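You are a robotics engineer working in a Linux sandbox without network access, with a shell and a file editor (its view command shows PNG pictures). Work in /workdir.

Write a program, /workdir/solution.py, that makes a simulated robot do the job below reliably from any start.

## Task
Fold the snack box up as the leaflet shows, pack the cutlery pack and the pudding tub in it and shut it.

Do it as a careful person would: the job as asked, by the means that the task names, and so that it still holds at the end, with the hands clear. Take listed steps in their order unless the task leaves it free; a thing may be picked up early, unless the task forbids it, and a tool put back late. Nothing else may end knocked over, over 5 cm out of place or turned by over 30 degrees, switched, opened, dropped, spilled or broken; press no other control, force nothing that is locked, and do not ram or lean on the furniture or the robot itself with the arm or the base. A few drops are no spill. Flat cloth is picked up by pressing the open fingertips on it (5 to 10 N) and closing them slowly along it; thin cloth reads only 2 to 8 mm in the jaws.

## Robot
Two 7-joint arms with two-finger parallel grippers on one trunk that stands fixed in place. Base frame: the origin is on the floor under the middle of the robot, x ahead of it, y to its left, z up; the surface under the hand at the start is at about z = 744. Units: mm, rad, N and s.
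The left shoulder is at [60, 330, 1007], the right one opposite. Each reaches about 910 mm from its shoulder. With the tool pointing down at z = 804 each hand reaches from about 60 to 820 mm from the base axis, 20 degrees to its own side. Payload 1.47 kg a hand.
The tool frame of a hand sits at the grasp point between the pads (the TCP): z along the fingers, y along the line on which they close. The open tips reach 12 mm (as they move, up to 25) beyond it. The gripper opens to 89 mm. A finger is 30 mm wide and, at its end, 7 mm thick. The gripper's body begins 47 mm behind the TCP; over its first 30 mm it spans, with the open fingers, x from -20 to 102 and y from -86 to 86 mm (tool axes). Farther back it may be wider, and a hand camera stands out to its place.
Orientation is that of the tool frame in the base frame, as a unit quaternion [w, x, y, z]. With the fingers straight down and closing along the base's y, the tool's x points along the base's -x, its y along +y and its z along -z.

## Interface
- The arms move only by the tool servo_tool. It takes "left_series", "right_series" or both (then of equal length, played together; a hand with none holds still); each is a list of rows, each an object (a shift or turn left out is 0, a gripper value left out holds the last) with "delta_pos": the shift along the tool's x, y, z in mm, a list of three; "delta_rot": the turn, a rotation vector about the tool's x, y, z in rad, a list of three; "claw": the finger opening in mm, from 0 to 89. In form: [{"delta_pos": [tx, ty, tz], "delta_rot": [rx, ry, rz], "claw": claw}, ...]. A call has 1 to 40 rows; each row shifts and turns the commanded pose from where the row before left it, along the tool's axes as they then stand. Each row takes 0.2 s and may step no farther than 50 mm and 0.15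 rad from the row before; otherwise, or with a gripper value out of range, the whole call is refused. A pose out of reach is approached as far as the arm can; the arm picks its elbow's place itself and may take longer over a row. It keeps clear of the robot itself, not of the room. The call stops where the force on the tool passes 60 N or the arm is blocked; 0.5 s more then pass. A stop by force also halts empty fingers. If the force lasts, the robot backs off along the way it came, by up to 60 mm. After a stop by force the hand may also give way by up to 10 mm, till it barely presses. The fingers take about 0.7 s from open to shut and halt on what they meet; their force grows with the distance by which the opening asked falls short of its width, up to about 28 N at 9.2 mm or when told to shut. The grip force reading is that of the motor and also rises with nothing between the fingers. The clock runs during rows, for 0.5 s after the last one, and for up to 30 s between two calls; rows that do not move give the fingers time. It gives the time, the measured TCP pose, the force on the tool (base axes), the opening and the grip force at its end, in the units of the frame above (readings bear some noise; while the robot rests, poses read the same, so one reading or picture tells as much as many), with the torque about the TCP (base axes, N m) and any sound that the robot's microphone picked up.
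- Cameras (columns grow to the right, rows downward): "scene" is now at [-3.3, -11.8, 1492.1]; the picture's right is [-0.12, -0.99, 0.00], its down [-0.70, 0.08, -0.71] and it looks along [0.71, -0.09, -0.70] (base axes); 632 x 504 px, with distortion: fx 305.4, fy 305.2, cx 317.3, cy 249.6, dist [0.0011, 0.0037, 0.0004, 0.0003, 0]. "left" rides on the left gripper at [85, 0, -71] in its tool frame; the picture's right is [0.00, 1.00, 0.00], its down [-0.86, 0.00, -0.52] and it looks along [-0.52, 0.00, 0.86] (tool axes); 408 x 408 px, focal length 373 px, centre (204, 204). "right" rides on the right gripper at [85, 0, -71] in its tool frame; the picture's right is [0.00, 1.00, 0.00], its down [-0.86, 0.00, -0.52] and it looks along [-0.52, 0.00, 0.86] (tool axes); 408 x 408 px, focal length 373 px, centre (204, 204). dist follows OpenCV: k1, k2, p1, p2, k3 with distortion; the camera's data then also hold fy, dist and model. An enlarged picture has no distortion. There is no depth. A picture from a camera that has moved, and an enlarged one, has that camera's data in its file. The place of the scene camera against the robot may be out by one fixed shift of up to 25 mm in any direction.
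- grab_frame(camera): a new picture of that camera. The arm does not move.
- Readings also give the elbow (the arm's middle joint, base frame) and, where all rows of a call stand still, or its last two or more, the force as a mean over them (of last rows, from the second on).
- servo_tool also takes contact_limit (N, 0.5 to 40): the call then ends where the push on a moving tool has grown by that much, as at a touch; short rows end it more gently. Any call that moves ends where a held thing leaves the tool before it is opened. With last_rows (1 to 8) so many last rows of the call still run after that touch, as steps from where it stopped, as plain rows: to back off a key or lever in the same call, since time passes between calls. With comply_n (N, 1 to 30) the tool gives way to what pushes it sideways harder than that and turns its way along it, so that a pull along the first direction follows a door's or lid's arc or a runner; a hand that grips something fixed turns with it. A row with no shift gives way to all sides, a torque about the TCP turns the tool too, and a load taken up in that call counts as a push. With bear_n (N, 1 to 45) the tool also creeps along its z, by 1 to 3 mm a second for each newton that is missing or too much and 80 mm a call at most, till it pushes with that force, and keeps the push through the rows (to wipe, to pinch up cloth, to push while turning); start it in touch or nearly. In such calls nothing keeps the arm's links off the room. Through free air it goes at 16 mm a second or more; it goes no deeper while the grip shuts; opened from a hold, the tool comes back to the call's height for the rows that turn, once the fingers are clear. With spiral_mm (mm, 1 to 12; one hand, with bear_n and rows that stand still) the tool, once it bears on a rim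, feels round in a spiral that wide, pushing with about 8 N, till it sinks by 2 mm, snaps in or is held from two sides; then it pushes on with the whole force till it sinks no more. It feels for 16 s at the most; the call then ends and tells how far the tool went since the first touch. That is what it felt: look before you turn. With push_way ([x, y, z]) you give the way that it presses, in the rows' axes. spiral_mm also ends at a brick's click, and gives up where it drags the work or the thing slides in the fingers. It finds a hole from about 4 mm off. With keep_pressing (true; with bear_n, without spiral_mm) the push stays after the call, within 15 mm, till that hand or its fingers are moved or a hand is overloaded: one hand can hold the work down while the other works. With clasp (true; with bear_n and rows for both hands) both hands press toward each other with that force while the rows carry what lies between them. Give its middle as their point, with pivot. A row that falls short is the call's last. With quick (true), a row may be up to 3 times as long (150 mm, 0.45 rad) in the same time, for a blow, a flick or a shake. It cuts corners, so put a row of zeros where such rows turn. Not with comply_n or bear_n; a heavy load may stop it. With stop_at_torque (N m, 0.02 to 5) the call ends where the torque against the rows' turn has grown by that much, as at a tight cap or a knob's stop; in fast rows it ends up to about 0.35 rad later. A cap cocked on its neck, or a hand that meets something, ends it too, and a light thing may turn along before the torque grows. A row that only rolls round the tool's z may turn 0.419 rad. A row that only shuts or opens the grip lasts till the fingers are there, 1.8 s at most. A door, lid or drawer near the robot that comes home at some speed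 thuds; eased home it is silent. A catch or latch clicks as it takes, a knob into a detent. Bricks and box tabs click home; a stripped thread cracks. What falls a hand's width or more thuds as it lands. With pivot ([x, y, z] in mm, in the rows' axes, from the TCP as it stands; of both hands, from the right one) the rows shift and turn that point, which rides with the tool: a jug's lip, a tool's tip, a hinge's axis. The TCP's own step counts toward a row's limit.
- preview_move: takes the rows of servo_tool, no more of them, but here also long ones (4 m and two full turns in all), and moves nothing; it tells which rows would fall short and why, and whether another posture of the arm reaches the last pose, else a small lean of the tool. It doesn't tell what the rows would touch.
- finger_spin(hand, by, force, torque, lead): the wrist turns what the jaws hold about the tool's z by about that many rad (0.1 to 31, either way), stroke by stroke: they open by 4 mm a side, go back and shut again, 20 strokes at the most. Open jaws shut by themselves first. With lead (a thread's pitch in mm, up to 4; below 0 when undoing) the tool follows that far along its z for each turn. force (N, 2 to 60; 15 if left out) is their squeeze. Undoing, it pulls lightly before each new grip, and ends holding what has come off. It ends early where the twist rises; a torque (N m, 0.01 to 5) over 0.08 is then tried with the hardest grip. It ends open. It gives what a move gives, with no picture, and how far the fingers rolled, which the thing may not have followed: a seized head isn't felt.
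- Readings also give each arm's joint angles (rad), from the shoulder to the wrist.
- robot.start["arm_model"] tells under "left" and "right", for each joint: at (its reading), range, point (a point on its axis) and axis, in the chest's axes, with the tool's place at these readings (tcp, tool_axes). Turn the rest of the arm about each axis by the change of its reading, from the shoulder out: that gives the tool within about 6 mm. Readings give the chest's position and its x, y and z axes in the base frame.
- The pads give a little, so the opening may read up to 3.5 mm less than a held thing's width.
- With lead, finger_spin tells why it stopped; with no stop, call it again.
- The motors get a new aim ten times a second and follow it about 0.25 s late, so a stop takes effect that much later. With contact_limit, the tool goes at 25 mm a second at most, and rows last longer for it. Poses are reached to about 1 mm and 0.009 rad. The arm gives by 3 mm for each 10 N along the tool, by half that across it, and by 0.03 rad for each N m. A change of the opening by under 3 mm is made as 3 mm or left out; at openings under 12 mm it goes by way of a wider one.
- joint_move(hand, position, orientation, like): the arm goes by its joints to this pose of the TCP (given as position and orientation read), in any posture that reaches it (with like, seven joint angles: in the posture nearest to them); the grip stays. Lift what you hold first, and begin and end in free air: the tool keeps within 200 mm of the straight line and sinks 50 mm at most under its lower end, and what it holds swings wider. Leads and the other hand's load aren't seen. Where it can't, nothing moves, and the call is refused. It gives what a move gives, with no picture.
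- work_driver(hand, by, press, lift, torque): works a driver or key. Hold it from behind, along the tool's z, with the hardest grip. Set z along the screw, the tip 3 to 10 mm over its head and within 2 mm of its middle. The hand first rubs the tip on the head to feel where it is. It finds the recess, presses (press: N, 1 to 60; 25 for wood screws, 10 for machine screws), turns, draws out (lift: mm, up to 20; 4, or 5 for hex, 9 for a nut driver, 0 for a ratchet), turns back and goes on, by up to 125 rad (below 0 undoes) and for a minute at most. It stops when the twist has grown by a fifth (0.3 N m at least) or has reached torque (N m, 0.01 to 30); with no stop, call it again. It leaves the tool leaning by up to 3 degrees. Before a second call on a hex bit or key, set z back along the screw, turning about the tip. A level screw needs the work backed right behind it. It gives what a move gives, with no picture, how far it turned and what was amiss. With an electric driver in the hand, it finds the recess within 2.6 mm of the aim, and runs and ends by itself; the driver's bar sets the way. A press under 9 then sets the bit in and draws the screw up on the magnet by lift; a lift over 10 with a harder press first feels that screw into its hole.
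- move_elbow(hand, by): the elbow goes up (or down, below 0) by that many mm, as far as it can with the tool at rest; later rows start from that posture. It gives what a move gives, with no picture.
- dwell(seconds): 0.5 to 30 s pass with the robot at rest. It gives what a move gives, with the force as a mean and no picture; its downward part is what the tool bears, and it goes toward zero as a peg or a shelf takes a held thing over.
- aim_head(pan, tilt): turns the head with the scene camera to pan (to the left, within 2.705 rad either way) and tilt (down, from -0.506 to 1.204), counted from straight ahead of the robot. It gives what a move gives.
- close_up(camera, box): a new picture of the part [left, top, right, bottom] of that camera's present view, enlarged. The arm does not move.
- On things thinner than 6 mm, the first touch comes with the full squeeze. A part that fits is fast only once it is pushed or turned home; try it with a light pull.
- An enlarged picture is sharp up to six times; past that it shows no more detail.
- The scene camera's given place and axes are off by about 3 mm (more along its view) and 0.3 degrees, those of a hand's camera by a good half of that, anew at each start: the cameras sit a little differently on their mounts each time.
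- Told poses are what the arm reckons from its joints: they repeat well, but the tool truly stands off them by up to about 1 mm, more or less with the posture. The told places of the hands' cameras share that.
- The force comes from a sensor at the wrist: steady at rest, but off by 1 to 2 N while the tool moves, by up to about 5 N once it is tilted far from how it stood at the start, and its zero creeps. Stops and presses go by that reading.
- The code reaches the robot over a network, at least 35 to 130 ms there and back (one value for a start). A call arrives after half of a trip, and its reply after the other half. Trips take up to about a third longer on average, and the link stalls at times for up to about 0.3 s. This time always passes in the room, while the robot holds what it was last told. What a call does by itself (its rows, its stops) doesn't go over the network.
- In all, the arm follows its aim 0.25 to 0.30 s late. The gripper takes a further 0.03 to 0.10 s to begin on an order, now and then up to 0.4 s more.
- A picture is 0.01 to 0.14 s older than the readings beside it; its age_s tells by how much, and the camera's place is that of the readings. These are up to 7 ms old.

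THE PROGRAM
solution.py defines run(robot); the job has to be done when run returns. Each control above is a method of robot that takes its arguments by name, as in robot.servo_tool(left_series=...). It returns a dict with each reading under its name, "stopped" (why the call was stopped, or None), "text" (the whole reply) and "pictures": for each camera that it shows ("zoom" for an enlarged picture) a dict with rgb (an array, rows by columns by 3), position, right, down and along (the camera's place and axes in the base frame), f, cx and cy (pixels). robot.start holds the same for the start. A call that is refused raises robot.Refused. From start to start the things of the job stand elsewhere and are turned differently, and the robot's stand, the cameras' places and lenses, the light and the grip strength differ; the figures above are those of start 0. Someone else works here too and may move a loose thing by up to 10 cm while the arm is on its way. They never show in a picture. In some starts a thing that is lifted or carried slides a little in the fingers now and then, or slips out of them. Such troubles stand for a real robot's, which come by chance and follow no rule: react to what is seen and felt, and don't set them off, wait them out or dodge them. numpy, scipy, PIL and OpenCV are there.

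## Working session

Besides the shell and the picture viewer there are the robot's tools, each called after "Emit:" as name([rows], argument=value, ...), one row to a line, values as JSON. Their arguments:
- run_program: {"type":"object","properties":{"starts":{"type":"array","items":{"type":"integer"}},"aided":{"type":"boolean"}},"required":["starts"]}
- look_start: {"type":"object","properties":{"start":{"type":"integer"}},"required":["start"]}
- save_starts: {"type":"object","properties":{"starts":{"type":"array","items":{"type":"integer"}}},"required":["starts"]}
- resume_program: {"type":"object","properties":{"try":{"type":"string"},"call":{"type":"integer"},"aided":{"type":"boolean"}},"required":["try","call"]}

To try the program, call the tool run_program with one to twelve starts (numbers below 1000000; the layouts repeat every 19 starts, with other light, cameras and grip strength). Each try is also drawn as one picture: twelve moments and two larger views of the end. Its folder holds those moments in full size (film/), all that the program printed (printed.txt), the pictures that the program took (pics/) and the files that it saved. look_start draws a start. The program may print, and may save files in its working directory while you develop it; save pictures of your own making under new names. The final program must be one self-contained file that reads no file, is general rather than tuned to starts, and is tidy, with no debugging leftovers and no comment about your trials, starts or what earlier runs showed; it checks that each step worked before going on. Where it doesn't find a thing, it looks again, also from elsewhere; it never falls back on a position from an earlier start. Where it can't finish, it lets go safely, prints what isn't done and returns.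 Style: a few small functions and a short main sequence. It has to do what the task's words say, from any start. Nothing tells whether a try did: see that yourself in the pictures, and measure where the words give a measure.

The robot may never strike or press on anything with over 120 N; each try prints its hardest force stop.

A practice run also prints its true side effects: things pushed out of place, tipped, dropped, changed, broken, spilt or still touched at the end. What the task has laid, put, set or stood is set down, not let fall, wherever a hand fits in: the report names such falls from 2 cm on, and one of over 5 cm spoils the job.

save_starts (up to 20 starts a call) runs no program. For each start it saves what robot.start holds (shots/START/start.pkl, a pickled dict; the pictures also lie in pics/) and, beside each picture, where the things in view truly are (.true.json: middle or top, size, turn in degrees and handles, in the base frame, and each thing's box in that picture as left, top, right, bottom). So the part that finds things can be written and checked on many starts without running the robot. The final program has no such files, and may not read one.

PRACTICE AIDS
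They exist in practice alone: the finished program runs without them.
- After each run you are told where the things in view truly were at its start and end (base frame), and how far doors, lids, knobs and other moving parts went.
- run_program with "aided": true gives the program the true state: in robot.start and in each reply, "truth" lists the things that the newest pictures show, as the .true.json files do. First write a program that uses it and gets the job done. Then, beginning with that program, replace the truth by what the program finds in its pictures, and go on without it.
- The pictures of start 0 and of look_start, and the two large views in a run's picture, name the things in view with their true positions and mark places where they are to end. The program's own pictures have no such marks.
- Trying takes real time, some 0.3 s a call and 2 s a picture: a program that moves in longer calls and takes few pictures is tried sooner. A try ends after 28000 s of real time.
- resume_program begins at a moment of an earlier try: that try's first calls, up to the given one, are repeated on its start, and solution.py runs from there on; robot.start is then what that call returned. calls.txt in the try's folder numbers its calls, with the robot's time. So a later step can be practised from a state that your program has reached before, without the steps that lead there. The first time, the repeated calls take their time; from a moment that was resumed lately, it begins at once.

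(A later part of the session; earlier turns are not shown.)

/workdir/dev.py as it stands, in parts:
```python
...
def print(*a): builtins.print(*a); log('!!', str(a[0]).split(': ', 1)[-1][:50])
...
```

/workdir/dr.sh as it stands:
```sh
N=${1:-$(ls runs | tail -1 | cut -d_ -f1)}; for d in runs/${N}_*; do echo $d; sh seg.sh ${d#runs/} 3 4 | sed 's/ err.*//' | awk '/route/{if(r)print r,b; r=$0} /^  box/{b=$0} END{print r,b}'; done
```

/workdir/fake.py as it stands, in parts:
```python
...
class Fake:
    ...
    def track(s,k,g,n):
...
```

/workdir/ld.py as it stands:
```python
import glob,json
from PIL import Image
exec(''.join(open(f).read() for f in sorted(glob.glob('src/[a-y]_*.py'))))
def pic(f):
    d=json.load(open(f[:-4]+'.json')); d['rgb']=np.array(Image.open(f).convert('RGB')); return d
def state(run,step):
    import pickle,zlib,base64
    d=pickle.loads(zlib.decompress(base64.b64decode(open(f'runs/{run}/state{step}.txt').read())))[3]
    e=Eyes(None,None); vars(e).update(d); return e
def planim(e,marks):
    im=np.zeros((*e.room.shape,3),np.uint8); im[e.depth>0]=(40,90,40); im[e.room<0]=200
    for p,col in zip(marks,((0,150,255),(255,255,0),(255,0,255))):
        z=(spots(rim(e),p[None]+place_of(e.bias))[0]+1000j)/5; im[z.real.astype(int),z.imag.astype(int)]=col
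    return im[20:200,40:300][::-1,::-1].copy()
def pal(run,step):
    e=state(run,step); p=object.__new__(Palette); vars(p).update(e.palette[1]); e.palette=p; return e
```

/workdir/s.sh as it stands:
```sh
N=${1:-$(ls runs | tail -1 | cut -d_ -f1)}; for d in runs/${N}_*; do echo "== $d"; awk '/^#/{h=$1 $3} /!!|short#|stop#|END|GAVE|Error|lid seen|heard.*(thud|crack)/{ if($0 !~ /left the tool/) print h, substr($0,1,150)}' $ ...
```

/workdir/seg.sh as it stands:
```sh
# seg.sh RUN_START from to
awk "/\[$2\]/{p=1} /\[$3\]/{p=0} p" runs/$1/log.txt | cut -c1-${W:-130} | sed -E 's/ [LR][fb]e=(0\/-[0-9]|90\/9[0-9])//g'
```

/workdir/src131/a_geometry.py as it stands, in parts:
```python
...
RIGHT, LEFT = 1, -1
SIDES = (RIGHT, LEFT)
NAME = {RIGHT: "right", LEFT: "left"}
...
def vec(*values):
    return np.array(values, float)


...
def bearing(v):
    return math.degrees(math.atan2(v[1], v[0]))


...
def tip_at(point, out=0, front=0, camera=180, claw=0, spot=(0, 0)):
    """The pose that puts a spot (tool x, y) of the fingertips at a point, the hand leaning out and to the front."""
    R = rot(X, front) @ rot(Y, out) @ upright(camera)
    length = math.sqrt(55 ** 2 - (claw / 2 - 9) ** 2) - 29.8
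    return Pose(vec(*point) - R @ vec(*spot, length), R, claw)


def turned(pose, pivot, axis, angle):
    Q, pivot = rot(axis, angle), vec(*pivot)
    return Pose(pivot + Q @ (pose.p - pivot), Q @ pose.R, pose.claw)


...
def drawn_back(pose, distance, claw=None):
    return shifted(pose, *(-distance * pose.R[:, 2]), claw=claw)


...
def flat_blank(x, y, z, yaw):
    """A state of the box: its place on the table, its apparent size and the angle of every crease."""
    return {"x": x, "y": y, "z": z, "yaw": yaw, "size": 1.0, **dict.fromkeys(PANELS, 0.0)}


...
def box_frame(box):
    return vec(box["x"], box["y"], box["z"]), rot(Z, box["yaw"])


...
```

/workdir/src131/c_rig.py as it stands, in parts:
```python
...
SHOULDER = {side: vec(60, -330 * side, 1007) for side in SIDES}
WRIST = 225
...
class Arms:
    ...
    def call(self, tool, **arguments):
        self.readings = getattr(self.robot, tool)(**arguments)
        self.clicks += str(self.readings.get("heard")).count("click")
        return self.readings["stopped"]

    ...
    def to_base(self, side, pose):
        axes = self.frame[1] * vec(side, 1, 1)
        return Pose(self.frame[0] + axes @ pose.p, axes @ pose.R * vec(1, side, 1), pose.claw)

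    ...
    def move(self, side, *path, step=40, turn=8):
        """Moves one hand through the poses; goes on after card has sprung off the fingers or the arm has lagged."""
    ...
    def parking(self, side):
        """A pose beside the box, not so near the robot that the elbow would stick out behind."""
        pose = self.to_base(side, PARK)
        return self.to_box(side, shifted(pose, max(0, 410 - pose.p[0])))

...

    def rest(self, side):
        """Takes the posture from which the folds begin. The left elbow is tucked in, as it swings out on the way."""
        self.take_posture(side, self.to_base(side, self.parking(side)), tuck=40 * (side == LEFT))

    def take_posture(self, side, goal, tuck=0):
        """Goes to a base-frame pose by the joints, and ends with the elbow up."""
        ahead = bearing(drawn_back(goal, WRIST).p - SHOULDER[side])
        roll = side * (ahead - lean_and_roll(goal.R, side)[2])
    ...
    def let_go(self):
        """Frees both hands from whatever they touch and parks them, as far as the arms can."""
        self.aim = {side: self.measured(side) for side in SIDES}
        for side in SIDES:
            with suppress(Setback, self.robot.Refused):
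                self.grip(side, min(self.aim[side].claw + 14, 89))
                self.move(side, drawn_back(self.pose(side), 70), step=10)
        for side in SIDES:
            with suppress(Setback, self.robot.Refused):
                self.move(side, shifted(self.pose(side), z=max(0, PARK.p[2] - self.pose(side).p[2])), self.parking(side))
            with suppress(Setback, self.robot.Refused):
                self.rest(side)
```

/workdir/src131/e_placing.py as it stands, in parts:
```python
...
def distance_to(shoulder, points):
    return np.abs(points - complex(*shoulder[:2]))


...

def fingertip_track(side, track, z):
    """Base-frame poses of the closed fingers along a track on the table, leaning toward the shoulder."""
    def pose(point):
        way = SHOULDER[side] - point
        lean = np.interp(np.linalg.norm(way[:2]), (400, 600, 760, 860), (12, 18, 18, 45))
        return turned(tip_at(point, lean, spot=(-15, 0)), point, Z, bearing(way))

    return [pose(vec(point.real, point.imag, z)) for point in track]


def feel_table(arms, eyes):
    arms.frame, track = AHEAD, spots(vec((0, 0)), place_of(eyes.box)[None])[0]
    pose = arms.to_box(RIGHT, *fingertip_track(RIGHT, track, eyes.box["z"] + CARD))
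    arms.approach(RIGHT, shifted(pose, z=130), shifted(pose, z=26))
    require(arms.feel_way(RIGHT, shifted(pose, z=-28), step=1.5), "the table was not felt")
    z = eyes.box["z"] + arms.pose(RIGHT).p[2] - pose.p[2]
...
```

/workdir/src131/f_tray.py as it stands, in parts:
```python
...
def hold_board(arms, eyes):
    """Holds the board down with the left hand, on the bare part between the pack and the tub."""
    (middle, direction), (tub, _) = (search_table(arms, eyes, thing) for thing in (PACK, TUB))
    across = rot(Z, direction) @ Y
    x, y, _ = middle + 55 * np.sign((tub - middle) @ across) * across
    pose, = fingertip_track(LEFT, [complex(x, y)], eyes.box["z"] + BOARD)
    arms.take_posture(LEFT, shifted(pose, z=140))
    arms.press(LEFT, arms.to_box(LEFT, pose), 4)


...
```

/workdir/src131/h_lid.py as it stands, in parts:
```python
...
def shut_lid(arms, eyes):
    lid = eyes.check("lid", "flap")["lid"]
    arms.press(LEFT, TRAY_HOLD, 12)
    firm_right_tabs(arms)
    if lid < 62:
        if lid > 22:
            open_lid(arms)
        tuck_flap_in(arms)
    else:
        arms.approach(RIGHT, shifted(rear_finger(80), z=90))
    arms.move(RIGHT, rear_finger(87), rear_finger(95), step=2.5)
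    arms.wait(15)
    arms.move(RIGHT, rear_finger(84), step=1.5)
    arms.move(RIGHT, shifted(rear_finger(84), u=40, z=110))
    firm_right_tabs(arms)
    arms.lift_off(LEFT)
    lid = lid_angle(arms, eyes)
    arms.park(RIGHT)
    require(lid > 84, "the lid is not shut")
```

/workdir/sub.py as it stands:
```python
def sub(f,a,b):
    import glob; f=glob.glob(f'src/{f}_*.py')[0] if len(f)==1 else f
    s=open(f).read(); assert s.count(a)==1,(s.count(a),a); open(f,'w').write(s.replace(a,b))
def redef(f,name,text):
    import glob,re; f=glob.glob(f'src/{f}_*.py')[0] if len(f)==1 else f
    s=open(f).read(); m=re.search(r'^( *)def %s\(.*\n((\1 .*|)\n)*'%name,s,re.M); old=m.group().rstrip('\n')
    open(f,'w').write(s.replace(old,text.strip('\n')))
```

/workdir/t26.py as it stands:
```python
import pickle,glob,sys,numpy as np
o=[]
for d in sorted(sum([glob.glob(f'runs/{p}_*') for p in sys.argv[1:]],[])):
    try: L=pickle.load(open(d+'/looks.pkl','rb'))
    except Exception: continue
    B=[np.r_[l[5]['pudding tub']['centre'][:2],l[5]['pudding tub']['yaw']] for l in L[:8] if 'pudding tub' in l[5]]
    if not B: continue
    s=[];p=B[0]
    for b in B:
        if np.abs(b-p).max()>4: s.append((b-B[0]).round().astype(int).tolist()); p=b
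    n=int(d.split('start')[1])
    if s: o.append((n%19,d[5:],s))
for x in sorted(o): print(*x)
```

Emit:
run_program(starts=[95,96,101,105,109,110,111,113], aided=true)

```text
start 95: the program ran to its end; ended at 1063 s after 489 calls; force stops 0; side effects: none; picture: runs/132_start95/film.png
truly, at the start (base frame, mm): snack box middle [567.0, -161.0, 745.0], turned -94.0 degrees; cutlery pack middle [766.0, 165.0, 762.0], turned -161.0 degrees; snack box inside top [571.0, -162.0, 746.0], turned -94.0 degrees; pudding tub middle [685.0, 54.0, 772.0], turned 111.0 degrees; snack box right front ear middle [469.0, -279.0, 746.0], turned to -0.0 degrees (shut 90.0, open 0.0); snack box front wall middle [478.0, -154.0, 746.0], turned to -0.0 degrees (shut 90.0, open 0.0); snack box right outer wall middle [556.0, -293.0, 745.0], turned to 0.0 degrees (shut 90.0, open 0.0); snack box left inner wall middle [582.0, 36.0, 745.0], turned to 0.0 degrees (shut 90.0, open 0.0); snack box right wall top middle [554.0, -326.0, 746.0], turned to -0.0 degrees (shut 90.0, open 0.0); snack box left front ear middle [489.0, -31.0, 746.0], turned to -0.0 degrees (shut 90.0, open 0.0); snack box right inner wall middle [551.0, -359.0, 746.0], turned to -0.0 degrees (shut 90.0, open 0.0); snack box left wall top middle [580.0, 3.0, 745.0], turned to -0.1 degrees (shut 90.0, open 0.0); snack box left outer wall middle [577.0, -30.0, 745.0], turned to -0.0 degrees (shut 90.0, open 0.0); snack box right back ear middle [645.0, -292.0, 745.0], turned to 0.0 degrees (shut 90.0, open 0.0); snack box back wall middle [656.0, -168.0, 745.0], turned to 0.1 degrees (shut 90.0, open 0.0); white kitchen board middle [747.0, 115.0, 749.0], turned 111.0 degrees
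truly, at the end (base frame, mm): snack box middle [531.0, -219.0, 745.0], turned -99.0 degrees; cutlery pack middle [567.0, -222.0, 755.0], turned 84.0 degrees; pudding tub middle [524.0, -219.0, 764.0], turned 128.0 degrees; snack box left wall top middle [546.0, -121.0, 807.0], turned to 88.5 degrees (shut 90.0, open 0.0); snack box right wall top middle [516.0, -316.0, 807.0], turned to 88.4 degrees (shut 90.0, open 0.0); snack box left outer wall middle [546.0, -119.0, 777.0], turned to 89.6 degrees (shut 90.0, open 0.0); snack box right outer wall middle [516.0, -318.0, 777.0], turned to 89.6 degrees (shut 90.0, open 0.0); snack box left inner wall middle [545.0, -124.0, 777.0], turned to 90.8 degrees (shut 90.0, open 0.0); snack box left lid wing middle [544.0, -129.0, 782.0], turned to 95.6 degrees (shut 90.0, open 0.0); snack box right inner wall middle [516.0, -313.0, 777.0], turned to 90.9 degrees (shut 90.0, open 0.0); snack box right lid wing middle [517.0, -308.0, 782.0], turned to 94.7 degrees (shut 90.0, open 0.0); white kitchen board middle [750.0, 115.0, 748.0], turned 111.0 degrees; snack box lid middle [531.0, -219.0, 805.0], turned to 90.9 degrees (shut 90.0, open 0.0); snack box front wall middle [473.0, -210.0, 776.0], turned to 89.3 degrees (shut 90.0, open 0.0); snack box tuck flap middle [475.0, -210.0, 775.0], turned to 88.7 degrees (shut 90.0, open 0.0); snack box back wall middle [588.0, -227.0, 776.0], turned to 91.1 degrees (shut 90.0, open 0.0)
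truly, parts that move: snack box right front ear turns from 90 (shut) to 0 (open) degrees: -0 at the start, -25.5 to 158.2 on the way, 89.8 at the end; snack box front wall turns from 90 (shut) to 0 (open) degrees: -0 at the start, -0 to 148.4 on the way, 89.3 at the end; snack box right outer wall turns from 90 (shut) to 0 (open) degrees: 0 at the start, 0 to 90.6 on the way, 89.6 at the end; snack box left inner wall turns from 90 (shut) to 0 (open) degrees: 0 at the start, -0.2 to 95 on the way, 90.8 at the end; snack box right wall top turns from 90 (shut) to 0 (open) degrees: -0 at the start, -0 to 102 on the way, 88.4 at the end; snack box left front ear turns from 90 (shut) to 0 (open) degrees: -0 at the start, -25.5 to 160.6 on the way, 89.9 at the end; snack box right inner wall turns from 90 (shut) to 0 (open) degrees: -0 at the start, -0 to 106.8 on the way, 90.9 at the end; snack box left wall top turns from 90 (shut) to 0 (open) degrees: -0.1 at the start, -0.3 to 103.1 on the way, 88.5 at the end

start 96: the program ran to its end; ended at 1072 s after 519 calls; force stops 0; side effects: none; picture: runs/132_start96/film.png
truly, at the start (base frame, mm): snack box middle [440.0, -171.0, 742.0], turned -68.0 degrees; cutlery pack middle [669.0, 250.0, 757.0], turned -121.0 degrees; snack box inside top [443.0, -169.0, 743.0], turned -68.0 degrees; pudding tub middle [679.0, 113.0, 767.0], turned 151.0 degrees; snack box front wall middle [357.0, -204.0, 742.0], turned to 0.0 degrees (shut 90.0, open 0.0); snack box right front ear middle [404.0, -319.0, 742.0], turned to -0.0 degrees (shut 90.0, open 0.0); snack box right outer wall middle [488.0, -294.0, 742.0], turned to -0.0 degrees (shut 90.0, open 0.0); snack box back wall middle [523.0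, -138.0, 742.0], turned to -0.0 degrees (shut 90.0, open 0.0); snack box right wall top middle [501.0, -324.0, 742.0], turned to -0.0 degrees (shut 90.0, open 0.0); snack box left front ear middle [312.0, -88.0, 742.0], turned to -0.0 degrees (shut 90.0, open 0.0); snack box right back ear middle [567.0, -254.0, 742.0], turned to 0.0 degrees (shut 90.0, open 0.0); snack box left outer wall middle [391.0, -48.0, 742.0], turned to -0.0 degrees (shut 90.0, open 0.0); snack box right inner wall middle [513.0, -355.0, 742.0], turned to 0.0 degrees (shut 90.0, open 0.0); snack box left wall top middle [379.0, -17.0, 742.0], turned to -0.0 degrees (shut 90.0, open 0.0); snack box left back ear middle [475.0, -23.0, 742.0], turned to 0.0 degrees (shut 90.0, open 0.0); snack box lid middle [605.0, -105.0, 742.0], turned to -0.0 degrees (shut 90.0, open 0.0)
truly, at the end (base frame, mm): snack box middle [504.0, -174.0, 742.0], turned -99.0 degrees; cutlery pack middle [541.0, -181.0, 751.0], turned 82.0 degrees; pudding tub middle [497.0, -173.0, 761.0], turned 160.0 degrees; snack box right wall top middle [490.0, -272.0, 804.0], turned to 88.4 degrees (shut 90.0, open 0.0); snack box left wall top middle [519.0, -76.0, 804.0], turned to 88.5 degrees (shut 90.0, open 0.0); snack box right outer wall middle [489.0, -274.0, 773.0], turned to 89.6 degrees (shut 90.0, open 0.0); snack box right inner wall middle [490.0, -269.0, 774.0], turned to 91.0 degrees (shut 90.0, open 0.0); snack box left outer wall middle [519.0, -74.0, 773.0], turned to 89.6 degrees (shut 90.0, open 0.0); snack box right lid wing middle [490.0, -263.0, 779.0], turned to 95.4 degrees (shut 90.0, open 0.0); snack box left inner wall middle [518.0, -79.0, 774.0], turned to 90.8 degrees (shut 90.0, open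 0.0); snack box left lid wing middle [517.0, -84.0, 779.0], turned to 94.2 degrees (shut 90.0, open 0.0); white kitchen board middle [687.0, 200.0, 745.0], turned 151.0 degrees; snack box lid middle [504.0, -174.0, 802.0], turned to 91.0 degrees (shut 90.0, open 0.0); snack box front wall middle [446.0, -165.0, 773.0], turned to 89.4 degrees (shut 90.0, open 0.0); snack box tuck flap middle [448.0, -166.0, 772.0], turned to 88.6 degrees (shut 90.0, open 0.0); snack box back wall middle [562.0, -183.0, 773.0], turned to 91.0 degrees (shut 90.0, open 0.0)
truly, parts that move: snack box front wall turns from 90 (shut) to 0 (open) degrees: 0 at the start, 0 to 146.6 on the way, 89.4 at the end; snack box right front ear turns from 90 (shut) to 0 (open) degrees: -0 at the start, -20.6 to 157.4 on the way, 89.8 at the end; snack box right outer wall turns from 90 (shut) to 0 (open) degrees: -0 at the start, -0 to 90.5 on the way, 89.6 at the end; snack box back wall turns from 90 (shut) to 0 (open) degrees: -0 at the start, -0 to 93.5 on the way, 91 at the end; snack box right wall top turns from 90 (shut) to 0 (open) degrees: -0 at the start, -0 to 103.5 on the way, 88.4 at the end; snack box left front ear turns from 90 (shut) to 0 (open) degrees: -0 at the start, -20.6 to 164.5 on the way, 89.7 at the end; snack box right back ear turns from 90 (shut) to 0 (open) degrees: 0 at the start, -1.3 to 152.4 on the way, 89.5 at the end; snack box left outer wall turns from 90 (shut) to 0 (open) degrees: -0 at the start, -1.5 to 90.6 on the way, 89.6 at the end

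start 101: the program ran to its end; ended at 215 s after 135 calls; force stops 0; side effects: none; picture: runs/132_start101/film.png
truly, at the start (base frame, mm): snack box middle [428.0, -80.0, 743.0], turned -77.0 degrees; cutlery pack middle [473.0, 196.0, 760.0], turned 89.0 degrees; snack box inside top [432.0, -79.0, 744.0], turned -77.0 degrees; pudding tub middle [396.0, 310.0, 768.0], turned 1.0 degrees; white kitchen board middle [432.0, 230.0, 747.0], turned 1.0 degrees; snack box back wall middle [516.0, -61.0, 743.0], turned to 0.0 degrees (shut 90.0, open 0.0); snack box right back ear middle [541.0, -182.0, 743.0], turned to 0.0 degrees (shut 90.0, open 0.0); snack box right outer wall middle [457.0, -209.0, 743.0], turned to 0.0 degrees (shut 90.0, open 0.0); snack box right wall top middle [465.0, -242.0, 743.0], turned to -0.0 degrees (shut 90.0, open 0.0); snack box front wall middle [341.0, -100.0, 743.0], turned to -0.0 degrees (shut 90.0, open 0.0); snack box lid middle [602.0, -41.0, 743.0], turned to -0.0 degrees (shut 90.0, open 0.0); snack box right front ear middle [370.0, -221.0, 743.0], turned to -0.0 degrees (shut 90.0, open 0.0); snack box right inner wall middle [472.0, -274.0, 743.0], turned to -0.0 degrees (shut 90.0, open 0.0); snack box right lid wing middle [629.0, -154.0, 743.0], turned to 0.0 degrees (shut 90.0, open 0.0); snack box left back ear middle [487.0, 60.0, 743.0], turned to 0.0 degrees (shut 90.0, open 0.0); snack box left lid wing middle [578.0, 72.0, 743.0], turned to 0.0 degrees (shut 90.0, open 0.0)
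truly, at the end (base frame, mm): snack box middle [342.0, -68.0, 743.0], turned -97.0 degrees; cutlery pack middle [466.0, 199.0, 760.0], turned 87.0 degrees; snack box inside top [346.0, -68.0, 744.0], turned -97.0 degrees; pudding tub middle [394.0, 315.0, 768.0], turned -1.0 degrees; white kitchen board middle [427.0, 234.0, 747.0], turned -1.0 degrees; snack box left inner wall middle [364.0, 129.0, 743.0], turned to -0.0 degrees (shut 90.0, open 0.0); snack box right inner wall middle [319.0, -265.0, 743.0], turned to 0.0 degrees (shut 90.0, open 0.0); snack box right wall top middle [323.0, -232.0, 743.0], turned to -0.0 degrees (shut 90.0, open 0.0); snack box left wall top middle [361.0, 96.0, 743.0], turned to -0.0 degrees (shut 90.0, open 0.0); snack box right back ear middle [415.0, -201.0, 743.0], turned to 0.0 degrees (shut 90.0, open 0.0); snack box right outer wall middle [326.0, -199.0, 743.0], turned to 0.0 degrees (shut 90.0, open 0.0); snack box right lid wing middle [506.0, -203.0, 743.0], turned to 0.0 degrees (shut 90.0, open 0.0); snack box left front ear middle [292.0, 63.0, 772.0], turned to -9.8 degrees (shut 90.0, open 0.0); snack box left outer wall middle [357.0, 63.0, 743.0], turned to 0.0 degrees (shut 90.0, open 0.0); snack box left back ear middle [443.0, 46.0, 743.0], turned to 0.0 degrees (shut 90.0, open 0.0); snack box right front ear middle [264.0, -183.0, 772.0], turned to -9.8 degrees (shut 90.0, open 0.0)
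truly, parts that move: snack box back wall turns from 90 (shut) to 0 (open) degrees: 0 at the start, 0 to 0 on the way, -0 at the end; snack box right back ear turns from 90 (shut) to 0 (open) degrees: 0 at the start, 0 to 0 on the way, 0 at the end; snack box right outer wall turns from 90 (shut) to 0 (open) degrees: 0 at the start, 0 to 0 on the way, 0 at the end; snack box right wall top turns from 90 (shut) to 0 (open) degrees: -0 at the start, -0 to -0 on the way, -0 at the end; snack box front wall turns from 90 (shut) to 0 (open) degrees: -0 at the start, -0 to 147.4 on the way, 87.6 at the end; snack box lid turns from 90 (shut) to 0 (open) degrees: -0 at the start, -0 to -0 on the way, 0 at the end; snack box right front ear turns from 90 (shut) to 0 (open) degrees: -0 at the start, -22.9 to -0 on the way, -9.8 at the end; snack box right inner wall turns from 90 (shut) to 0 (open) degrees: -0 at the start, -0 to -0 on the way, 0 at the end
Trying to raise the front wall: stopped (left hand): the arm was blocked (upper arm on something outside); the commanded pose is now the measured one.
Trying to raise the front wall: stopped (left hand): the arm was blocked; the commanded pose is now the measured one.
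Trying to raise the front wall: stopped (left hand): the arm was blocked; the commanded pose is now the measured one.
Trying to raise the front wall: stopped (left hand): the arm was blocked; the commanded pose is now the measured one.
Trying to raise the front wall: stopped (left hand): the arm was blocked (forearm on something outside); the commanded pose is now the measured one.

start 105: the program ran to its end; ended at 1018 s after 467 calls; force stops 0; side effects: none; picture: runs/132_start105/film.png
truly, at the start (base frame, mm): snack box middle [490.0, -201.0, 739.0], turned -92.0 degrees; cutlery pack middle [656.0, 57.0, 755.0], turned 11.0 degrees; snack box inside top [494.0, -201.0, 740.0], turned -92.0 degrees; pudding tub middle [751.0, 156.0, 764.0], turned -77.0 degrees; snack box right front ear middle [397.0, -321.0, 739.0], turned to -0.0 degrees (shut 90.0, open 0.0); snack box front wall middle [401.0, -197.0, 739.0], turned to 0.0 degrees (shut 90.0, open 0.0); snack box left inner wall middle [498.0, -3.0, 739.0], turned to 0.0 degrees (shut 90.0, open 0.0); snack box right outer wall middle [484.0, -333.0, 739.0], turned to -0.0 degrees (shut 90.0, open 0.0); snack box left wall top middle [497.0, -36.0, 739.0], turned to 0.0 degrees (shut 90.0, open 0.0); snack box right wall top middle [483.0, -366.0, 739.0], turned to -0.0 degrees (shut 90.0, open 0.0); snack box right inner wall middle [481.0, -399.0, 739.0], turned to 0.0 degrees (shut 90.0, open 0.0); snack box left front ear middle [407.0, -73.0, 739.0], turned to -0.0 degrees (shut 90.0, open 0.0); snack box left outer wall middle [496.0, -69.0, 739.0], turned to -0.0 degrees (shut 90.0, open 0.0); white kitchen board middle [681.0, 104.0, 742.0], turned -77.0 degrees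; snack box right back ear middle [572.0, -329.0, 739.0], turned to 0.0 degrees (shut 90.0, open 0.0); snack box back wall middle [579.0, -205.0, 739.0], turned to -0.0 degrees (shut 90.0, open 0.0)
truly, at the end (base frame, mm): snack box middle [455.0, -176.0, 739.0], turned -92.0 degrees; cutlery pack middle [491.0, -175.0, 749.0], turned -89.0 degrees; pudding tub middle [446.0, -174.0, 758.0], turned -64.0 degrees; snack box right wall top middle [452.0, -275.0, 801.0], turned to 89.5 degrees (shut 90.0, open 0.0); snack box left wall top middle [458.0, -77.0, 801.0], turned to 88.7 degrees (shut 90.0, open 0.0); snack box right outer wall middle [451.0, -277.0, 770.0], turned to 89.6 degrees (shut 90.0, open 0.0); snack box left outer wall middle [458.0, -75.0, 770.0], turned to 89.6 degrees (shut 90.0, open 0.0); snack box right inner wall middle [452.0, -272.0, 771.0], turned to 89.9 degrees (shut 90.0, open 0.0); snack box right lid wing middle [451.0, -266.0, 776.0], turned to 95.2 degrees (shut 90.0, open 0.0); snack box left lid wing middle [457.0, -86.0, 776.0], turned to 95.3 degrees (shut 90.0, open 0.0); white kitchen board middle [681.0, 104.0, 742.0], turned -77.0 degrees; snack box lid middle [455.0, -176.0, 799.0], turned to 91.0 degrees (shut 90.0, open 0.0); snack box front wall middle [396.0, -174.0, 770.0], turned to 89.4 degrees (shut 90.0, open 0.0); snack box tuck flap middle [398.0, -174.0, 769.0], turned to 88.6 degrees (shut 90.0, open 0.0); snack box back wall middle [513.0, -178.0, 770.0], turned to 91.0 degrees (shut 90.0, open 0.0)
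truly, parts that move: snack box right front ear turns from 90 (shut) to 0 (open) degrees: -0 at the start, -8.5 to 159.8 on the way, 89.6 at the end; snack box front wall turns from 90 (shut) to 0 (open) degrees: 0 at the start, 0 to 142.1 on the way, 89.4 at the end; snack box left inner wall turns from 90 (shut) to 0 (open) degrees: 0 at the start, -0.2 to 107.4 on the way, 90.6 at the end; snack box right outer wall turns from 90 (shut) to 0 (open) degrees: -0 at the start, -0 to 90.6 on the way, 89.6 at the end; snack box left wall top turns from 90 (shut) to 0 (open) degrees: 0 at the start, -0.3 to 103.2 on the way, 88.7 at the end; snack box right wall top turns from 90 (shut) to 0 (open) degrees: -0 at the start, -0 to 103.6 on the way, 89.5 at the end; snack box right inner wall turns from 90 (shut) to 0 (open) degrees: 0 at the start, 0 to 106.3 on the way, 89.9 at the end; snack box left front ear turns from 90 (shut) to 0 (open) degrees: -0 at the start, -8.5 to 157.3 on the way, 89.5 at the end

start 109: the program ran to its end; ended at 1098 s after 532 calls; force stops 0; side effects: none; picture: runs/132_start109/film.png
truly, at the start (base frame, mm): snack box middle [593.0, -206.0, 749.0], turned -66.0 degrees; cutlery pack middle [722.0, 286.0, 764.0], turned 115.0 degrees; snack box inside top [597.0, -204.0, 750.0], turned -66.0 degrees; pudding tub middle [603.0, 354.0, 774.0], turned 27.0 degrees; snack box left front ear middle [462.0, -128.0, 749.0], turned to -0.0 degrees (shut 90.0, open 0.0); snack box front wall middle [511.0, -242.0, 749.0], turned to 0.0 degrees (shut 90.0, open 0.0); snack box left outer wall middle [539.0, -85.0, 749.0], turned to -0.0 degrees (shut 90.0, open 0.0); snack box left wall top middle [525.0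, -55.0, 749.0], turned to 0.0 degrees (shut 90.0, open 0.0); snack box left inner wall middle [512.0, -25.0, 749.0], turned to 0.0 degrees (shut 90.0, open 0.0); snack box right front ear middle [564.0, -355.0, 749.0], turned to -0.0 degrees (shut 90.0, open 0.0); snack box right outer wall middle [647.0, -326.0, 749.0], turned to -0.0 degrees (shut 90.0, open 0.0); snack box left back ear middle [622.0, -56.0, 749.0], turned to 0.0 degrees (shut 90.0, open 0.0); snack box back wall middle [675.0, -169.0, 749.0], turned to -0.0 degrees (shut 90.0, open 0.0); white kitchen board middle [671.0, 299.0, 752.0], turned 27.0 degrees; snack box right wall top middle [661.0, -356.0, 749.0], turned to -0.0 degrees (shut 90.0, open 0.0); snack box right inner wall middle [674.0, -386.0, 749.0], turned to 0.0 degrees (shut 90.0, open 0.0)
truly, at the end (base frame, mm): snack box middle [550.0, -159.0, 749.0], turned -98.0 degrees; cutlery pack middle [586.0, -163.0, 758.0], turned 84.0 degrees; pudding tub middle [544.0, -158.0, 768.0], turned 16.0 degrees; snack box right wall top middle [536.0, -257.0, 811.0], turned to 88.4 degrees (shut 90.0, open 0.0); snack box left wall top middle [565.0, -62.0, 811.0], turned to 88.8 degrees (shut 90.0, open 0.0); snack box right outer wall middle [535.0, -259.0, 780.0], turned to 89.6 degrees (shut 90.0, open 0.0); snack box left outer wall middle [565.0, -59.0, 780.0], turned to 89.6 degrees (shut 90.0, open 0.0); snack box right inner wall middle [536.0, -254.0, 781.0], turned to 90.9 degrees (shut 90.0, open 0.0); snack box right lid wing middle [536.0, -249.0, 786.0], turned to 95.2 degrees (shut 90.0, open 0.0); snack box left inner wall middle [564.0, -65.0, 781.0], turned to 90.5 degrees (shut 90.0, open 0.0); snack box left lid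 wing middle [563.0, -70.0, 786.0], turned to 94.4 degrees (shut 90.0, open 0.0); white kitchen board middle [671.0, 299.0, 752.0], turned 27.0 degrees; snack box lid middle [550.0, -159.0, 809.0], turned to 91.0 degrees (shut 90.0, open 0.0); snack box front wall middle [492.0, -151.0, 780.0], turned to 89.4 degrees (shut 90.0, open 0.0); snack box tuck flap middle [494.0, -151.0, 779.0], turned to 88.6 degrees (shut 90.0, open 0.0); snack box back wall middle [608.0, -168.0, 780.0], turned to 91.0 degrees (shut 90.0, open 0.0)
truly, parts that move: snack box left front ear turns from 90 (shut) to 0 (open) degrees: -0 at the start, -5.2 to 162 on the way, 89.5 at the end; snack box front wall turns from 90 (shut) to 0 (open) degrees: 0 at the start, 0 to 140.3 on the way, 89.4 at the end; snack box left outer wall turns from 90 (shut) to 0 (open) degrees: -0 at the start, -0 to 90.5 on the way, 89.6 at the end; snack box left wall top turns from 90 (shut) to 0 (open) degrees: 0 at the start, -0.4 to 103.2 on the way, 88.8 at the end; snack box left inner wall turns from 90 (shut) to 0 (open) degrees: 0 at the start, -0.2 to 106.7 on the way, 90.5 at the end; snack box right front ear turns from 90 (shut) to 0 (open) degrees: -0 at the start, -5.2 to 159.1 on the way, 89.6 at the end; snack box right outer wall turns from 90 (shut) to 0 (open) degrees: -0 at the start, -0 to 90.6 on the way, 89.6 at the end; snack box left back ear turns from 90 (shut) to 0 (open) degrees: 0 at the start, -10.5 to 155.3 on the way, 89.5 at the end

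start 110: the program ran to its end; ended at 1081 s after 544 calls; force stops 0; side effects: none; picture: runs/132_start110/film.png
truly, at the start (base frame, mm): snack box middle [568.0, -64.0, 751.0], turned -82.0 degrees; cutlery pack middle [631.0, 383.0, 766.0], turned -27.0 degrees; snack box inside top [572.0, -63.0, 752.0], turned -82.0 degrees; pudding tub middle [767.0, 402.0, 776.0], turned -115.0 degrees; snack box left inner wall middle [541.0, 133.0, 751.0], turned to 0.0 degrees (shut 90.0, open 0.0); snack box front wall middle [479.0, -76.0, 751.0], turned to 0.0 degrees (shut 90.0, open 0.0); snack box right front ear middle [497.0, -199.0, 751.0], turned to -0.0 degrees (shut 90.0, open 0.0); snack box left wall top middle [545.0, 100.0, 751.0], turned to 0.0 degrees (shut 90.0, open 0.0); snack box right outer wall middle [586.0, -194.0, 751.0], turned to 0.0 degrees (shut 90.0, open 0.0); snack box left outer wall middle [550.0, 67.0, 751.0], turned to -0.0 degrees (shut 90.0, open 0.0); snack box left front ear middle [464.0, 48.0, 751.0], turned to -0.0 degrees (shut 90.0, open 0.0); snack box right wall top middle [590.0, -227.0, 751.0], turned to 0.0 degrees (shut 90.0, open 0.0); snack box right inner wall middle [595.0, -260.0, 751.0], turned to 0.0 degrees (shut 90.0, open 0.0); white kitchen board middle [679.0, 405.0, 754.0], turned -115.0 degrees; snack box left back ear middle [638.0, 72.0, 751.0], turned to 0.0 degrees (shut 90.0, open 0.0); snack box back wall middle [656.0, -51.0, 751.0], turned to -0.0 degrees (shut 90.0, open 0.0)
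truly, at the end (base frame, mm): pudding tub middle [597.0, -128.0, 770.0], turned -126.0 degrees; snack box right wall top middle [598.0, -228.0, 813.0], turned to 88.7 degrees (shut 90.0, open 0.0); snack box left wall top middle [615.0, -31.0, 813.0], turned to 89.0 degrees (shut 90.0, open 0.0); snack box right outer wall middle [598.0, -231.0, 782.0], turned to 89.6 degrees (shut 90.0, open 0.0); snack box left outer wall middle [615.0, -29.0, 782.0], turned to 89.6 degrees (shut 90.0, open 0.0); snack box right inner wall middle [599.0, -225.0, 782.0], turned to 90.6 degrees (shut 90.0, open 0.0); snack box right lid wing middle [598.0, -220.0, 787.0], turned to 95.2 degrees (shut 90.0, open 0.0); snack box left inner wall middle [614.0, -34.0, 782.0], turned to 90.4 degrees (shut 90.0, open 0.0); snack box left lid wing middle [613.0, -40.0, 787.0], turned to 95.0 degrees (shut 90.0, open 0.0); white kitchen board middle [679.0, 405.0, 754.0], turned -115.0 degrees; snack box lid middle [606.0, -130.0, 811.0], turned to 90.9 degrees (shut 90.0, open 0.0); snack box front wall middle [548.0, -125.0, 781.0], turned to 89.3 degrees (shut 90.0, open 0.0); snack box tuck flap middle [550.0, -125.0, 781.0], turned to 88.7 degrees (shut 90.0, open 0.0); snack box back wall middle [664.0, -135.0, 782.0], turned to 91.1 degrees (shut 90.0, open 0.0)
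truly, parts that move: snack box left inner wall turns from 90 (shut) to 0 (open) degrees: 0 at the start, -0.2 to 105.9 on the way, 90.4 at the end; snack box front wall turns from 90 (shut) to 0 (open) degrees: 0 at the start, 0 to 148.2 on the way, 89.3 at the end; snack box right front ear turns from 90 (shut) to 0 (open) degrees: -0 at the start, -25.2 to 159.7 on the way, 90 at the end; snack box left wall top turns from 90 (shut) to 0 (open) degrees: 0 at the start, -0.4 to 103.2 on the way, 89 at the end; snack box right outer wall turns from 90 (shut) to 0 (open) degrees: 0 at the start, 0 to 90.6 on the way, 89.6 at the end; snack box left outer wall turns from 90 (shut) to 0 (open) degrees: -0 at the start, -0 to 90.5 on the way, 89.6 at the end; snack box left front ear turns from 90 (shut) to 0 (open) degrees: -0 at the start, -25.2 to 159.9 on the way, 89.5 at the end; snack box right wall top turns from 90 (shut) to 0 (open) degrees: 0 at the start, 0 to 100.6 on the way, 88.7 at the end

start 111: the program ran to its end; ended at 1039 s after 491 calls; force stops 0; side effects: none; picture: runs/132_start111/film.png
truly, at the start (base frame, mm): snack box middle [620.0, -347.0, 744.0], turned -43.0 degrees; cutlery pack middle [705.0, 94.0, 760.0], turned -96.0 degrees; snack box inside top [623.0, -344.0, 745.0], turned -43.0 degrees; pudding tub middle [771.0, -26.0, 769.0], turned 176.0 degrees; snack box left front ear middle [469.0, -327.0, 744.0], turned to -0.0 degrees (shut 90.0, open 0.0); snack box front wall middle [559.0, -413.0, 744.0], turned to 0.0 degrees (shut 90.0, open 0.0); snack box left outer wall middle [523.0, -258.0, 744.0], turned to -0.0 degrees (shut 90.0, open 0.0); snack box left wall top middle [498.0, -235.0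, 744.0], turned to -0.0 degrees (shut 90.0, open 0.0); snack box left inner wall middle [474.0, -213.0, 744.0], turned to -0.0 degrees (shut 90.0, open 0.0); snack box right front ear middle [652.0, -496.0, 744.0], turned to -0.0 degrees (shut 90.0, open 0.0); white kitchen board middle [742.0, 56.0, 747.0], turned 176.0 degrees; snack box left back ear middle [588.0, -198.0, 744.0], turned to 0.0 degrees (shut 90.0, open 0.0); snack box left lid wing middle [656.0, -137.0, 744.0], turned to 0.0 degrees (shut 90.0, open 0.0); snack box back wall middle [681.0, -281.0, 744.0], turned to -0.0 degrees (shut 90.0, open 0.0); snack box right outer wall middle [717.0, -437.0, 744.0], turned to -0.0 degrees (shut 90.0, open 0.0); snack box right wall top middle [741.0, -459.0, 744.0], turned to -0.0 degrees (shut 90.0, open 0.0)
truly, at the end (base frame, mm): cutlery pack middle [600.0, -253.0, 754.0], turned -92.0 degrees; pudding tub middle [558.0, -249.0, 763.0], turned -162.0 degrees; snack box left wall top middle [571.0, -151.0, 806.0], turned to 88.3 degrees (shut 90.0, open 0.0); snack box right wall top middle [556.0, -348.0, 806.0], turned to 88.4 degrees (shut 90.0, open 0.0); snack box left outer wall middle [571.0, -148.0, 775.0], turned to 89.6 degrees (shut 90.0, open 0.0); snack box right outer wall middle [555.0, -350.0, 775.0], turned to 89.6 degrees (shut 90.0, open 0.0); snack box left lid wing middle [570.0, -159.0, 781.0], turned to 95.5 degrees (shut 90.0, open 0.0); snack box right inner wall middle [556.0, -345.0, 776.0], turned to 90.9 degrees (shut 90.0, open 0.0); snack box right lid wing middle [556.0, -340.0, 781.0], turned to 93.7 degrees (shut 90.0, open 0.0); white kitchen board middle [742.0, 56.0, 747.0], turned 176.0 degrees; snack box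 lid middle [563.0, -249.0, 804.0], turned to 91.1 degrees (shut 90.0, open 0.0); snack box front wall middle [505.0, -245.0, 775.0], turned to 89.4 degrees (shut 90.0, open 0.0); snack box tuck flap middle [507.0, -245.0, 774.0], turned to 88.5 degrees (shut 90.0, open 0.0); snack box back wall middle [621.0, -254.0, 775.0], turned to 90.9 degrees (shut 90.0, open 0.0)
truly, parts that move: snack box left front ear turns from 90 (shut) to 0 (open) degrees: -0 at the start, -18.5 to 162.3 on the way, 89.7 at the end; snack box front wall turns from 90 (shut) to 0 (open) degrees: 0 at the start, 0 to 146 on the way, 89.4 at the end; snack box left outer wall turns from 90 (shut) to 0 (open) degrees: -0 at the start, -0 to 90.5 on the way, 89.6 at the end; snack box left wall top turns from 90 (shut) to 0 (open) degrees: -0 at the start, -0.4 to 103.8 on the way, 88.3 at the end; snack box left inner wall turns from 90 (shut) to 0 (open) degrees: -0 at the start, -0.2 to 107.6 on the way, 91 at the end; snack box right front ear turns from 90 (shut) to 0 (open) degrees: -0 at the start, -18.5 to 158.3 on the way, 89.5 at the end; snack box left back ear turns from 90 (shut) to 0 (open) degrees: 0 at the start, -11.6 to 151.8 on the way, 89.5 at the end; snack box left lid wing turns from 90 (shut) to 0 (open) degrees: 0 at the start, 0 to 161.4 on the way, 95.5 at the end

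start 113: the program ran to its end; ended at 1139 s after 528 calls; force stops 0; side effects: none; picture: runs/132_start113/film.png
truly, at the start (base frame, mm): snack box middle [558.0, -193.0, 742.0], turned -101.0 degrees; cutlery pack middle [705.0, 44.0, 759.0], turned -7.0 degrees; snack box inside top [562.0, -194.0, 743.0], turned -101.0 degrees; pudding tub middle [826.0, 109.0, 768.0], turned -95.0 degrees; snack box right wall top middle [527.0, -355.0, 742.0], turned to -0.0 degrees (shut 90.0, open 0.0); snack box right inner wall middle [520.0, -387.0, 742.0], turned to -0.0 degrees (shut 90.0, open 0.0); snack box right outer wall middle [533.0, -322.0, 742.0], turned to 0.0 degrees (shut 90.0, open 0.0); snack box right front ear middle [448.0, -298.0, 742.0], turned to -0.0 degrees (shut 90.0, open 0.0); snack box left front ear middle [495.0, -54.0, 742.0], turned to 0.0 degrees (shut 90.0, open 0.0); snack box left inner wall middle [595.0, 2.0, 742.0], turned to -0.1 degrees (shut 90.0, open 0.0); snack box right back ear middle [621.0, -332.0, 742.0], turned to 0.0 degrees (shut 90.0, open 0.0); snack box left wall top middle [589.0, -30.0, 742.0], turned to -0.2 degrees (shut 90.0, open 0.0); snack box front wall middle [470.0, -176.0, 742.0], turned to -0.0 degrees (shut 90.0, open 0.0); snack box left outer wall middle [583.0, -63.0, 742.0], turned to 0.1 degrees (shut 90.0, open 0.0); snack box back wall middle [646.0, -210.0, 742.0], turned to 0.0 degrees (shut 90.0, open 0.0); snack box right lid wing middle [712.0, -341.0, 742.0], turned to 0.0 degrees (shut 90.0, open 0.0)
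truly, at the end (base frame, mm): snack box middle [529.0, -232.0, 742.0], turned -99.0 degrees; cutlery pack middle [564.0, -237.0, 751.0], turned -96.0 degrees; pudding tub middle [521.0, -229.0, 761.0], turned -90.0 degrees; snack box right wall top middle [513.0, -330.0, 804.0], turned to 89.2 degrees (shut 90.0, open 0.0); snack box left wall top middle [544.0, -135.0, 804.0], turned to 88.7 degrees (shut 90.0, open 0.0); snack box right outer wall middle [513.0, -332.0, 773.0], turned to 89.6 degrees (shut 90.0, open 0.0); snack box left outer wall middle [544.0, -132.0, 773.0], turned to 89.6 degrees (shut 90.0, open 0.0); snack box right inner wall middle [514.0, -327.0, 774.0], turned to 90.2 degrees (shut 90.0, open 0.0); snack box right lid wing middle [514.0, -322.0, 779.0], turned to 94.3 degrees (shut 90.0, open 0.0); snack box left lid wing middle [542.0, -143.0, 779.0], turned to 95.7 degrees (shut 90.0, open 0.0); white kitchen board middle [721.0, 84.0, 745.0], turned -99.0 degrees; snack box lid middle [529.0, -232.0, 802.0], turned to 91.0 degrees (shut 90.0, open 0.0); snack box front wall middle [471.0, -223.0, 773.0], turned to 89.3 degrees (shut 90.0, open 0.0); snack box tuck flap middle [473.0, -223.0, 772.0], turned to 88.6 degrees (shut 90.0, open 0.0); snack box back wall middle [586.0, -241.0, 773.0], turned to 91.0 degrees (shut 90.0, open 0.0)
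truly, parts that move: snack box right wall top turns from 90 (shut) to 0 (open) degrees: -0 at the start, -0 to 101.8 on the way, 89.2 at the end; snack box right inner wall turns from 90 (shut) to 0 (open) degrees: -0 at the start, -0 to 106.2 on the way, 90.2 at the end; snack box right outer wall turns from 90 (shut) to 0 (open) degrees: 0 at the start, 0 to 90.6 on the way, 89.6 at the end; snack box right front ear turns from 90 (shut) to 0 (open) degrees: -0 at the start, -21.7 to 160 on the way, 89.7 at the end; snack box left front ear turns from 90 (shut) to 0 (open) degrees: 0 at the start, -21.7 to 157.5 on the way, 89.5 at the end; snack box left inner wall turns from 90 (shut) to 0 (open) degrees: -0.1 at the start, -0.3 to 103 on the way, 90.6 at the end; snack box right back ear turns from 90 (shut) to 0 (open) degrees: 0 at the start, -1.3 to 154.1 on the way, 89.5 at the end; snack box left wall top turns from 90 (shut) to 0 (open) degrees: -0.2 at the start, -0.4 to 103.5 on the way, 88.7 at the end
```

```bash
cd /workdir; sh s.sh; sh dr.sh; python3 t26.py 132
```

```text
== runs/132_start101
#17[3]   stop#83 fold_front_wall+14 stopped (left hand): the arm was blocked (upper arm on something outside); the commanded p [ 2.2 -1.1 -1.2  2.   2.2 -1.4
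#17[3] !! stopped (left hand): the arm was blocked (upper ar
#17[3]   stop#91 attempt+10 stopped (left hand): the arm was blocked (forearm on something outside); the commanded pos [ 2.2 -1.  -1.3  2.   2.3 -1.3 -2.1] [
#17[3]   stop#94 clear_view+2 stopped (left hand): the arm was blocked; the commanded pose is now the measured one [ 2.1 -1.  -1.2  2.   2.2 -1.2 -2.1] [ 219
#17[3] !! stopped (left hand): the arm was blocked; the comm
#17[3]   stop#102 attempt+10 stopped (left hand): the arm was blocked; the commanded pose is now the measured one [ 2.1 -1.  -1.2  2.   2.3 -1.3 -2.1] [ 224.
#17[3]   stop#105 clear_view+2 stopped (left hand): the arm was blocked; the commanded pose is now the measured one [ 2.1 -1.  -1.2  2.   2.3 -1.3 -2.1] [ 22
#17[3] !! stopped (left hand): the arm was blocked; the comm
#17[3]   stop#113 attempt+10 stopped (left hand): the arm was blocked; the commanded pose is now the measured one [ 2.1 -1.  -1.2  2.   2.3 -1.3 -1.9] [ 227.
#17[3]   stop#116 clear_view+2 stopped (left hand): the arm was blocked; the commanded pose is now the measured one [ 2.1 -0.9 -1.2  2.   2.2 -1.2 -1.9] [ 21
#17[3] !! stopped (left hand): the arm was blocked; the comm
#17[3]   stop#124 attempt+10 stopped (left hand): the arm was blocked; the commanded pose is now the measured one [ 2.1 -1.  -1.2  2.   2.2 -1.3 -2.1] [ 229.
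#17[3]   stop#127 clear_view+2 stopped (left hand): the arm was blocked (forearm on something outside); the commanded pos [ 2.1 -1.  -1.2  2.   2.2 -1.3 -2. 
#17[3] !! stopped (left hand): the arm was blocked (forearm 
#17[3]   stop#135 attempt+10 stopped (left hand): the arm was blocked (upper arm on something outside); the commanded p [ 2.2 -1.  -1.2  2.   2.3 -1.3 -2.1] 
#17[3] GAVE UP
== runs/132_start105
#423[18]   lid seen 90 91.0
#423[18] END #467 t=1018 fold_front_wall+14=111 feel_table+3=155 feel_table+4=155
== runs/132_start109
#486[18]   lid seen 102.0 91.0
#486[18] END #532 t=1098 fold_front_wall+14=61 clear_view+2=70 get_ready+4=71
== runs/132_start110
#498[18]   lid seen 90 90.9
#498[18] END #544 t=1081 clear_view+2=139 calibrate+4=140 calibrate+6=140
== runs/132_start111
#445[18]   lid seen 103.0 91.1
#445[18] END #491 t=1038 calibrate+4=68 calibrate+6=68 clear_view+2=68
== runs/132_start113
#483[18]   lid seen 90 91.0
#483[18] END #528 t=1139 calibrate+4=136 calibrate+6=136 clear_view+2=136
== runs/132_start95
#445[18]   lid seen 87.375 90.9
#445[18] END #489 t=1063 feel_table+3=216 feel_table+4=216 feel_table+6=216
== runs/132_start96
#476[18]   lid seen 90 91.0
#476[18] END #519 t=1072 fold_front_wall+14=207 clear_view+2=243 get_ready+4=243
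runs/132_start101
  route to [352. -85. -90.] 23 [ 70. 131.] 13   box 340 -67 -96.8
runs/132_start105
  route to [ 400. -160.  -95.] 26 [70. 70.] 0   box 403 -161 -96.7
runs/132_start109
  route to [ 496. -175.  -85.] 31 [70. 70.] 0   box 500 -176 -87.0
runs/132_start110
  route to [ 544. -145.  -80.] 22 [70. 70.] 0   box 555 -92 -82.5
  route to [ 544. -145.  -80.] 15 [70. 70.] 0   box 549 -116 -82.5
  route to [ 544. -145.  -80.] 9 [70. 70.] 0   box 540 -138 -82.8
runs/132_start111
  route to [ 544. -310.  -70.] 31 [70. 70.] 12   box 534 -318 -66.6
runs/132_start113
  route to [ 496. -175. -105.] 18 [70. 70.] 4   box 453 -124 -126.5
  route to [ 496. -175. -105.] 30 [131. 131.] 3   box 498 -172 -108.0
runs/132_start95
  route to [ 508. -130. -110.] 22 [ 70. 131.] 2   box 508 -134 -111.3
runs/132_start96
  route to [ 394. -175.  -95.] 25 [70. 70.] 0   box 399 -174 -95.8
6 132_start101 [[-3, 6, -3]]
18 132_start113 [[-7, 0, -3], [-20, -2, -4]]
```

```bash
cd /workdir; diff -r src src131 && echo same; for d in runs/*_start15 runs/*_start34; do echo $d $(sh seg.sh ${d#runs/} 2 4 | grep -A1 route | sed 's/ err.*//' | tr '\n' ' '); done | tail -4 | cut -c1-220; sed -n '80,84p' runs/132_start101/calls.txt | cut -c1-260
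```

```text
same
runs/115_start15 route to [ 550. -160. -80.] 26 [70. 70.] 0 box 550 -156 -80.0
runs/120_start15
runs/121_start15
runs/098_start34 route to [ 550. -160. -80.] 26 [70. 70.] 0 box 553 -162 -78.5
80 121.8 s dwell
81 124.9 s servo_tool
82 128.5 s servo_tool
83 129.6 s joint_move
84 130.6 s servo_tool
```

```bash
cd /workdir; cat > p.py <<'E'
from sub import *
redef('e','fingertip_track','''
def fingertip_track(side, track, z):
    """Base-frame poses of the closed fingers along a track on the table, leaning toward the shoulder.

    They lean less on a track toward the shoulder, where card would wedge under them.
    """
    def pose(point):
        way = SHOULDER[side] - point
        lean = np.interp(np.linalg.norm(way[:2]), (400, 600, 690 + 4 * usual, 860), (12, usual, usual, 45))
        return turned(tip_at(point, lean, spot=(-15, 0)), point, Z, bearing(way))

    first, last = distance_to(SHOULDER[side], track[0]), distance_to(SHOULDER[side], track[-1])
    usual = np.interp((first - last) / (1 + abs(track[-1] - track[0])), (0.2, 0.6), (30, 18))
    return [pose(vec(point.real, point.imag, z)) for point in track]
''')
redef('c','rest','''
    def rest(self, side):
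        """Takes the posture from which the folds begin; reaching far, the left elbow is tucked in lest it swing out."""
        pose = self.to_base(side, self.parking(side))
        reach = np.linalg.norm((drawn_back(pose, WRIST).p - SHOULDER[side])[:2])
        self.take_posture(side, pose, tuck=np.interp(reach, (460, 540), (0, 35)) if side == LEFT else 0)
''')
sub('c','''                self.move(side, drawn_back(self.pose(side), 70), step=10)
        for side in SIDES:
''','''                self.move(side, drawn_back(self.pose(side), 70), step=10)
        for side in SIDES:
            with suppress(self.robot.Refused):
                self.call("move_elbow", hand=NAME[side], by=100)
''')
sub('h','lid > 84','lid > 82')
E
python3 p.py; python3 - <<'E'
from ld import *
a=object.__new__(Arms)
for b in ((586,-202,-95),(342,-68,-97),(347,-189,-89),(455,-176,-92),(508,-279,-100),(550,-159,-98),(500,-176,-87),(606,-130,-95),(483,-295,-100),(420,-370,-110)):
    a.frame=box_frame(flat_blank(b[0],b[1],744,b[2])); print(b,round(np.linalg.norm((drawn_back(a.to_base(LEFT,a.parking(LEFT)),WRIST).p-SHOULDER[LEFT])[:2])),end='; ')
E
cat src/[a-y]_*.py > /tmp/s.py; python3 -m pyflakes /tmp/s.py; python3 -m pycodestyle --max-line-length=125 /tmp/s.py 2>&1 | head; awk 'length>120' /tmp/s.py | wc -l
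python3 - <<'E'
import ast,re
s=open('/tmp/s.py').read(); t=ast.parse(s)
names={n.name for n in ast.walk(t) if isinstance(n,(ast.FunctionDef,ast.ClassDef))}|{n.id for n in ast.walk(t) if isinstance(n,ast.Name) and isinstance(n.ctx,ast.Store)}
print([n for n in names if len(re.findall(r'\b%s\b'%n,s))<2])
print(sorted([(n.end_lineno-n.lineno+1,n.name) for n in ast.walk(t) if isinstance(n,ast.FunctionDef)])[-6:])
E
```

```text
(586, -202, -95) 546; (342, -68, -97) 359; (347, -189, -89) 386; (455, -176, -92) 397; (508, -279, -100) 534; (550, -159, -98) 517; (500, -176, -87) 411; (606, -130, -95) 547; (483, -295, -100) 520; (420, -370, -110) 567; 
python3.13: No module named pycodestyle
5
['unit', 'run']
[(19, 'fold_front_wall'), (19, 'pack'), (19, 'shut_lid'), (22, 'fold_back_wall'), (22, 'raise_side'), (30, 'make_panels')]
python3.13: No module named pyflakes
```

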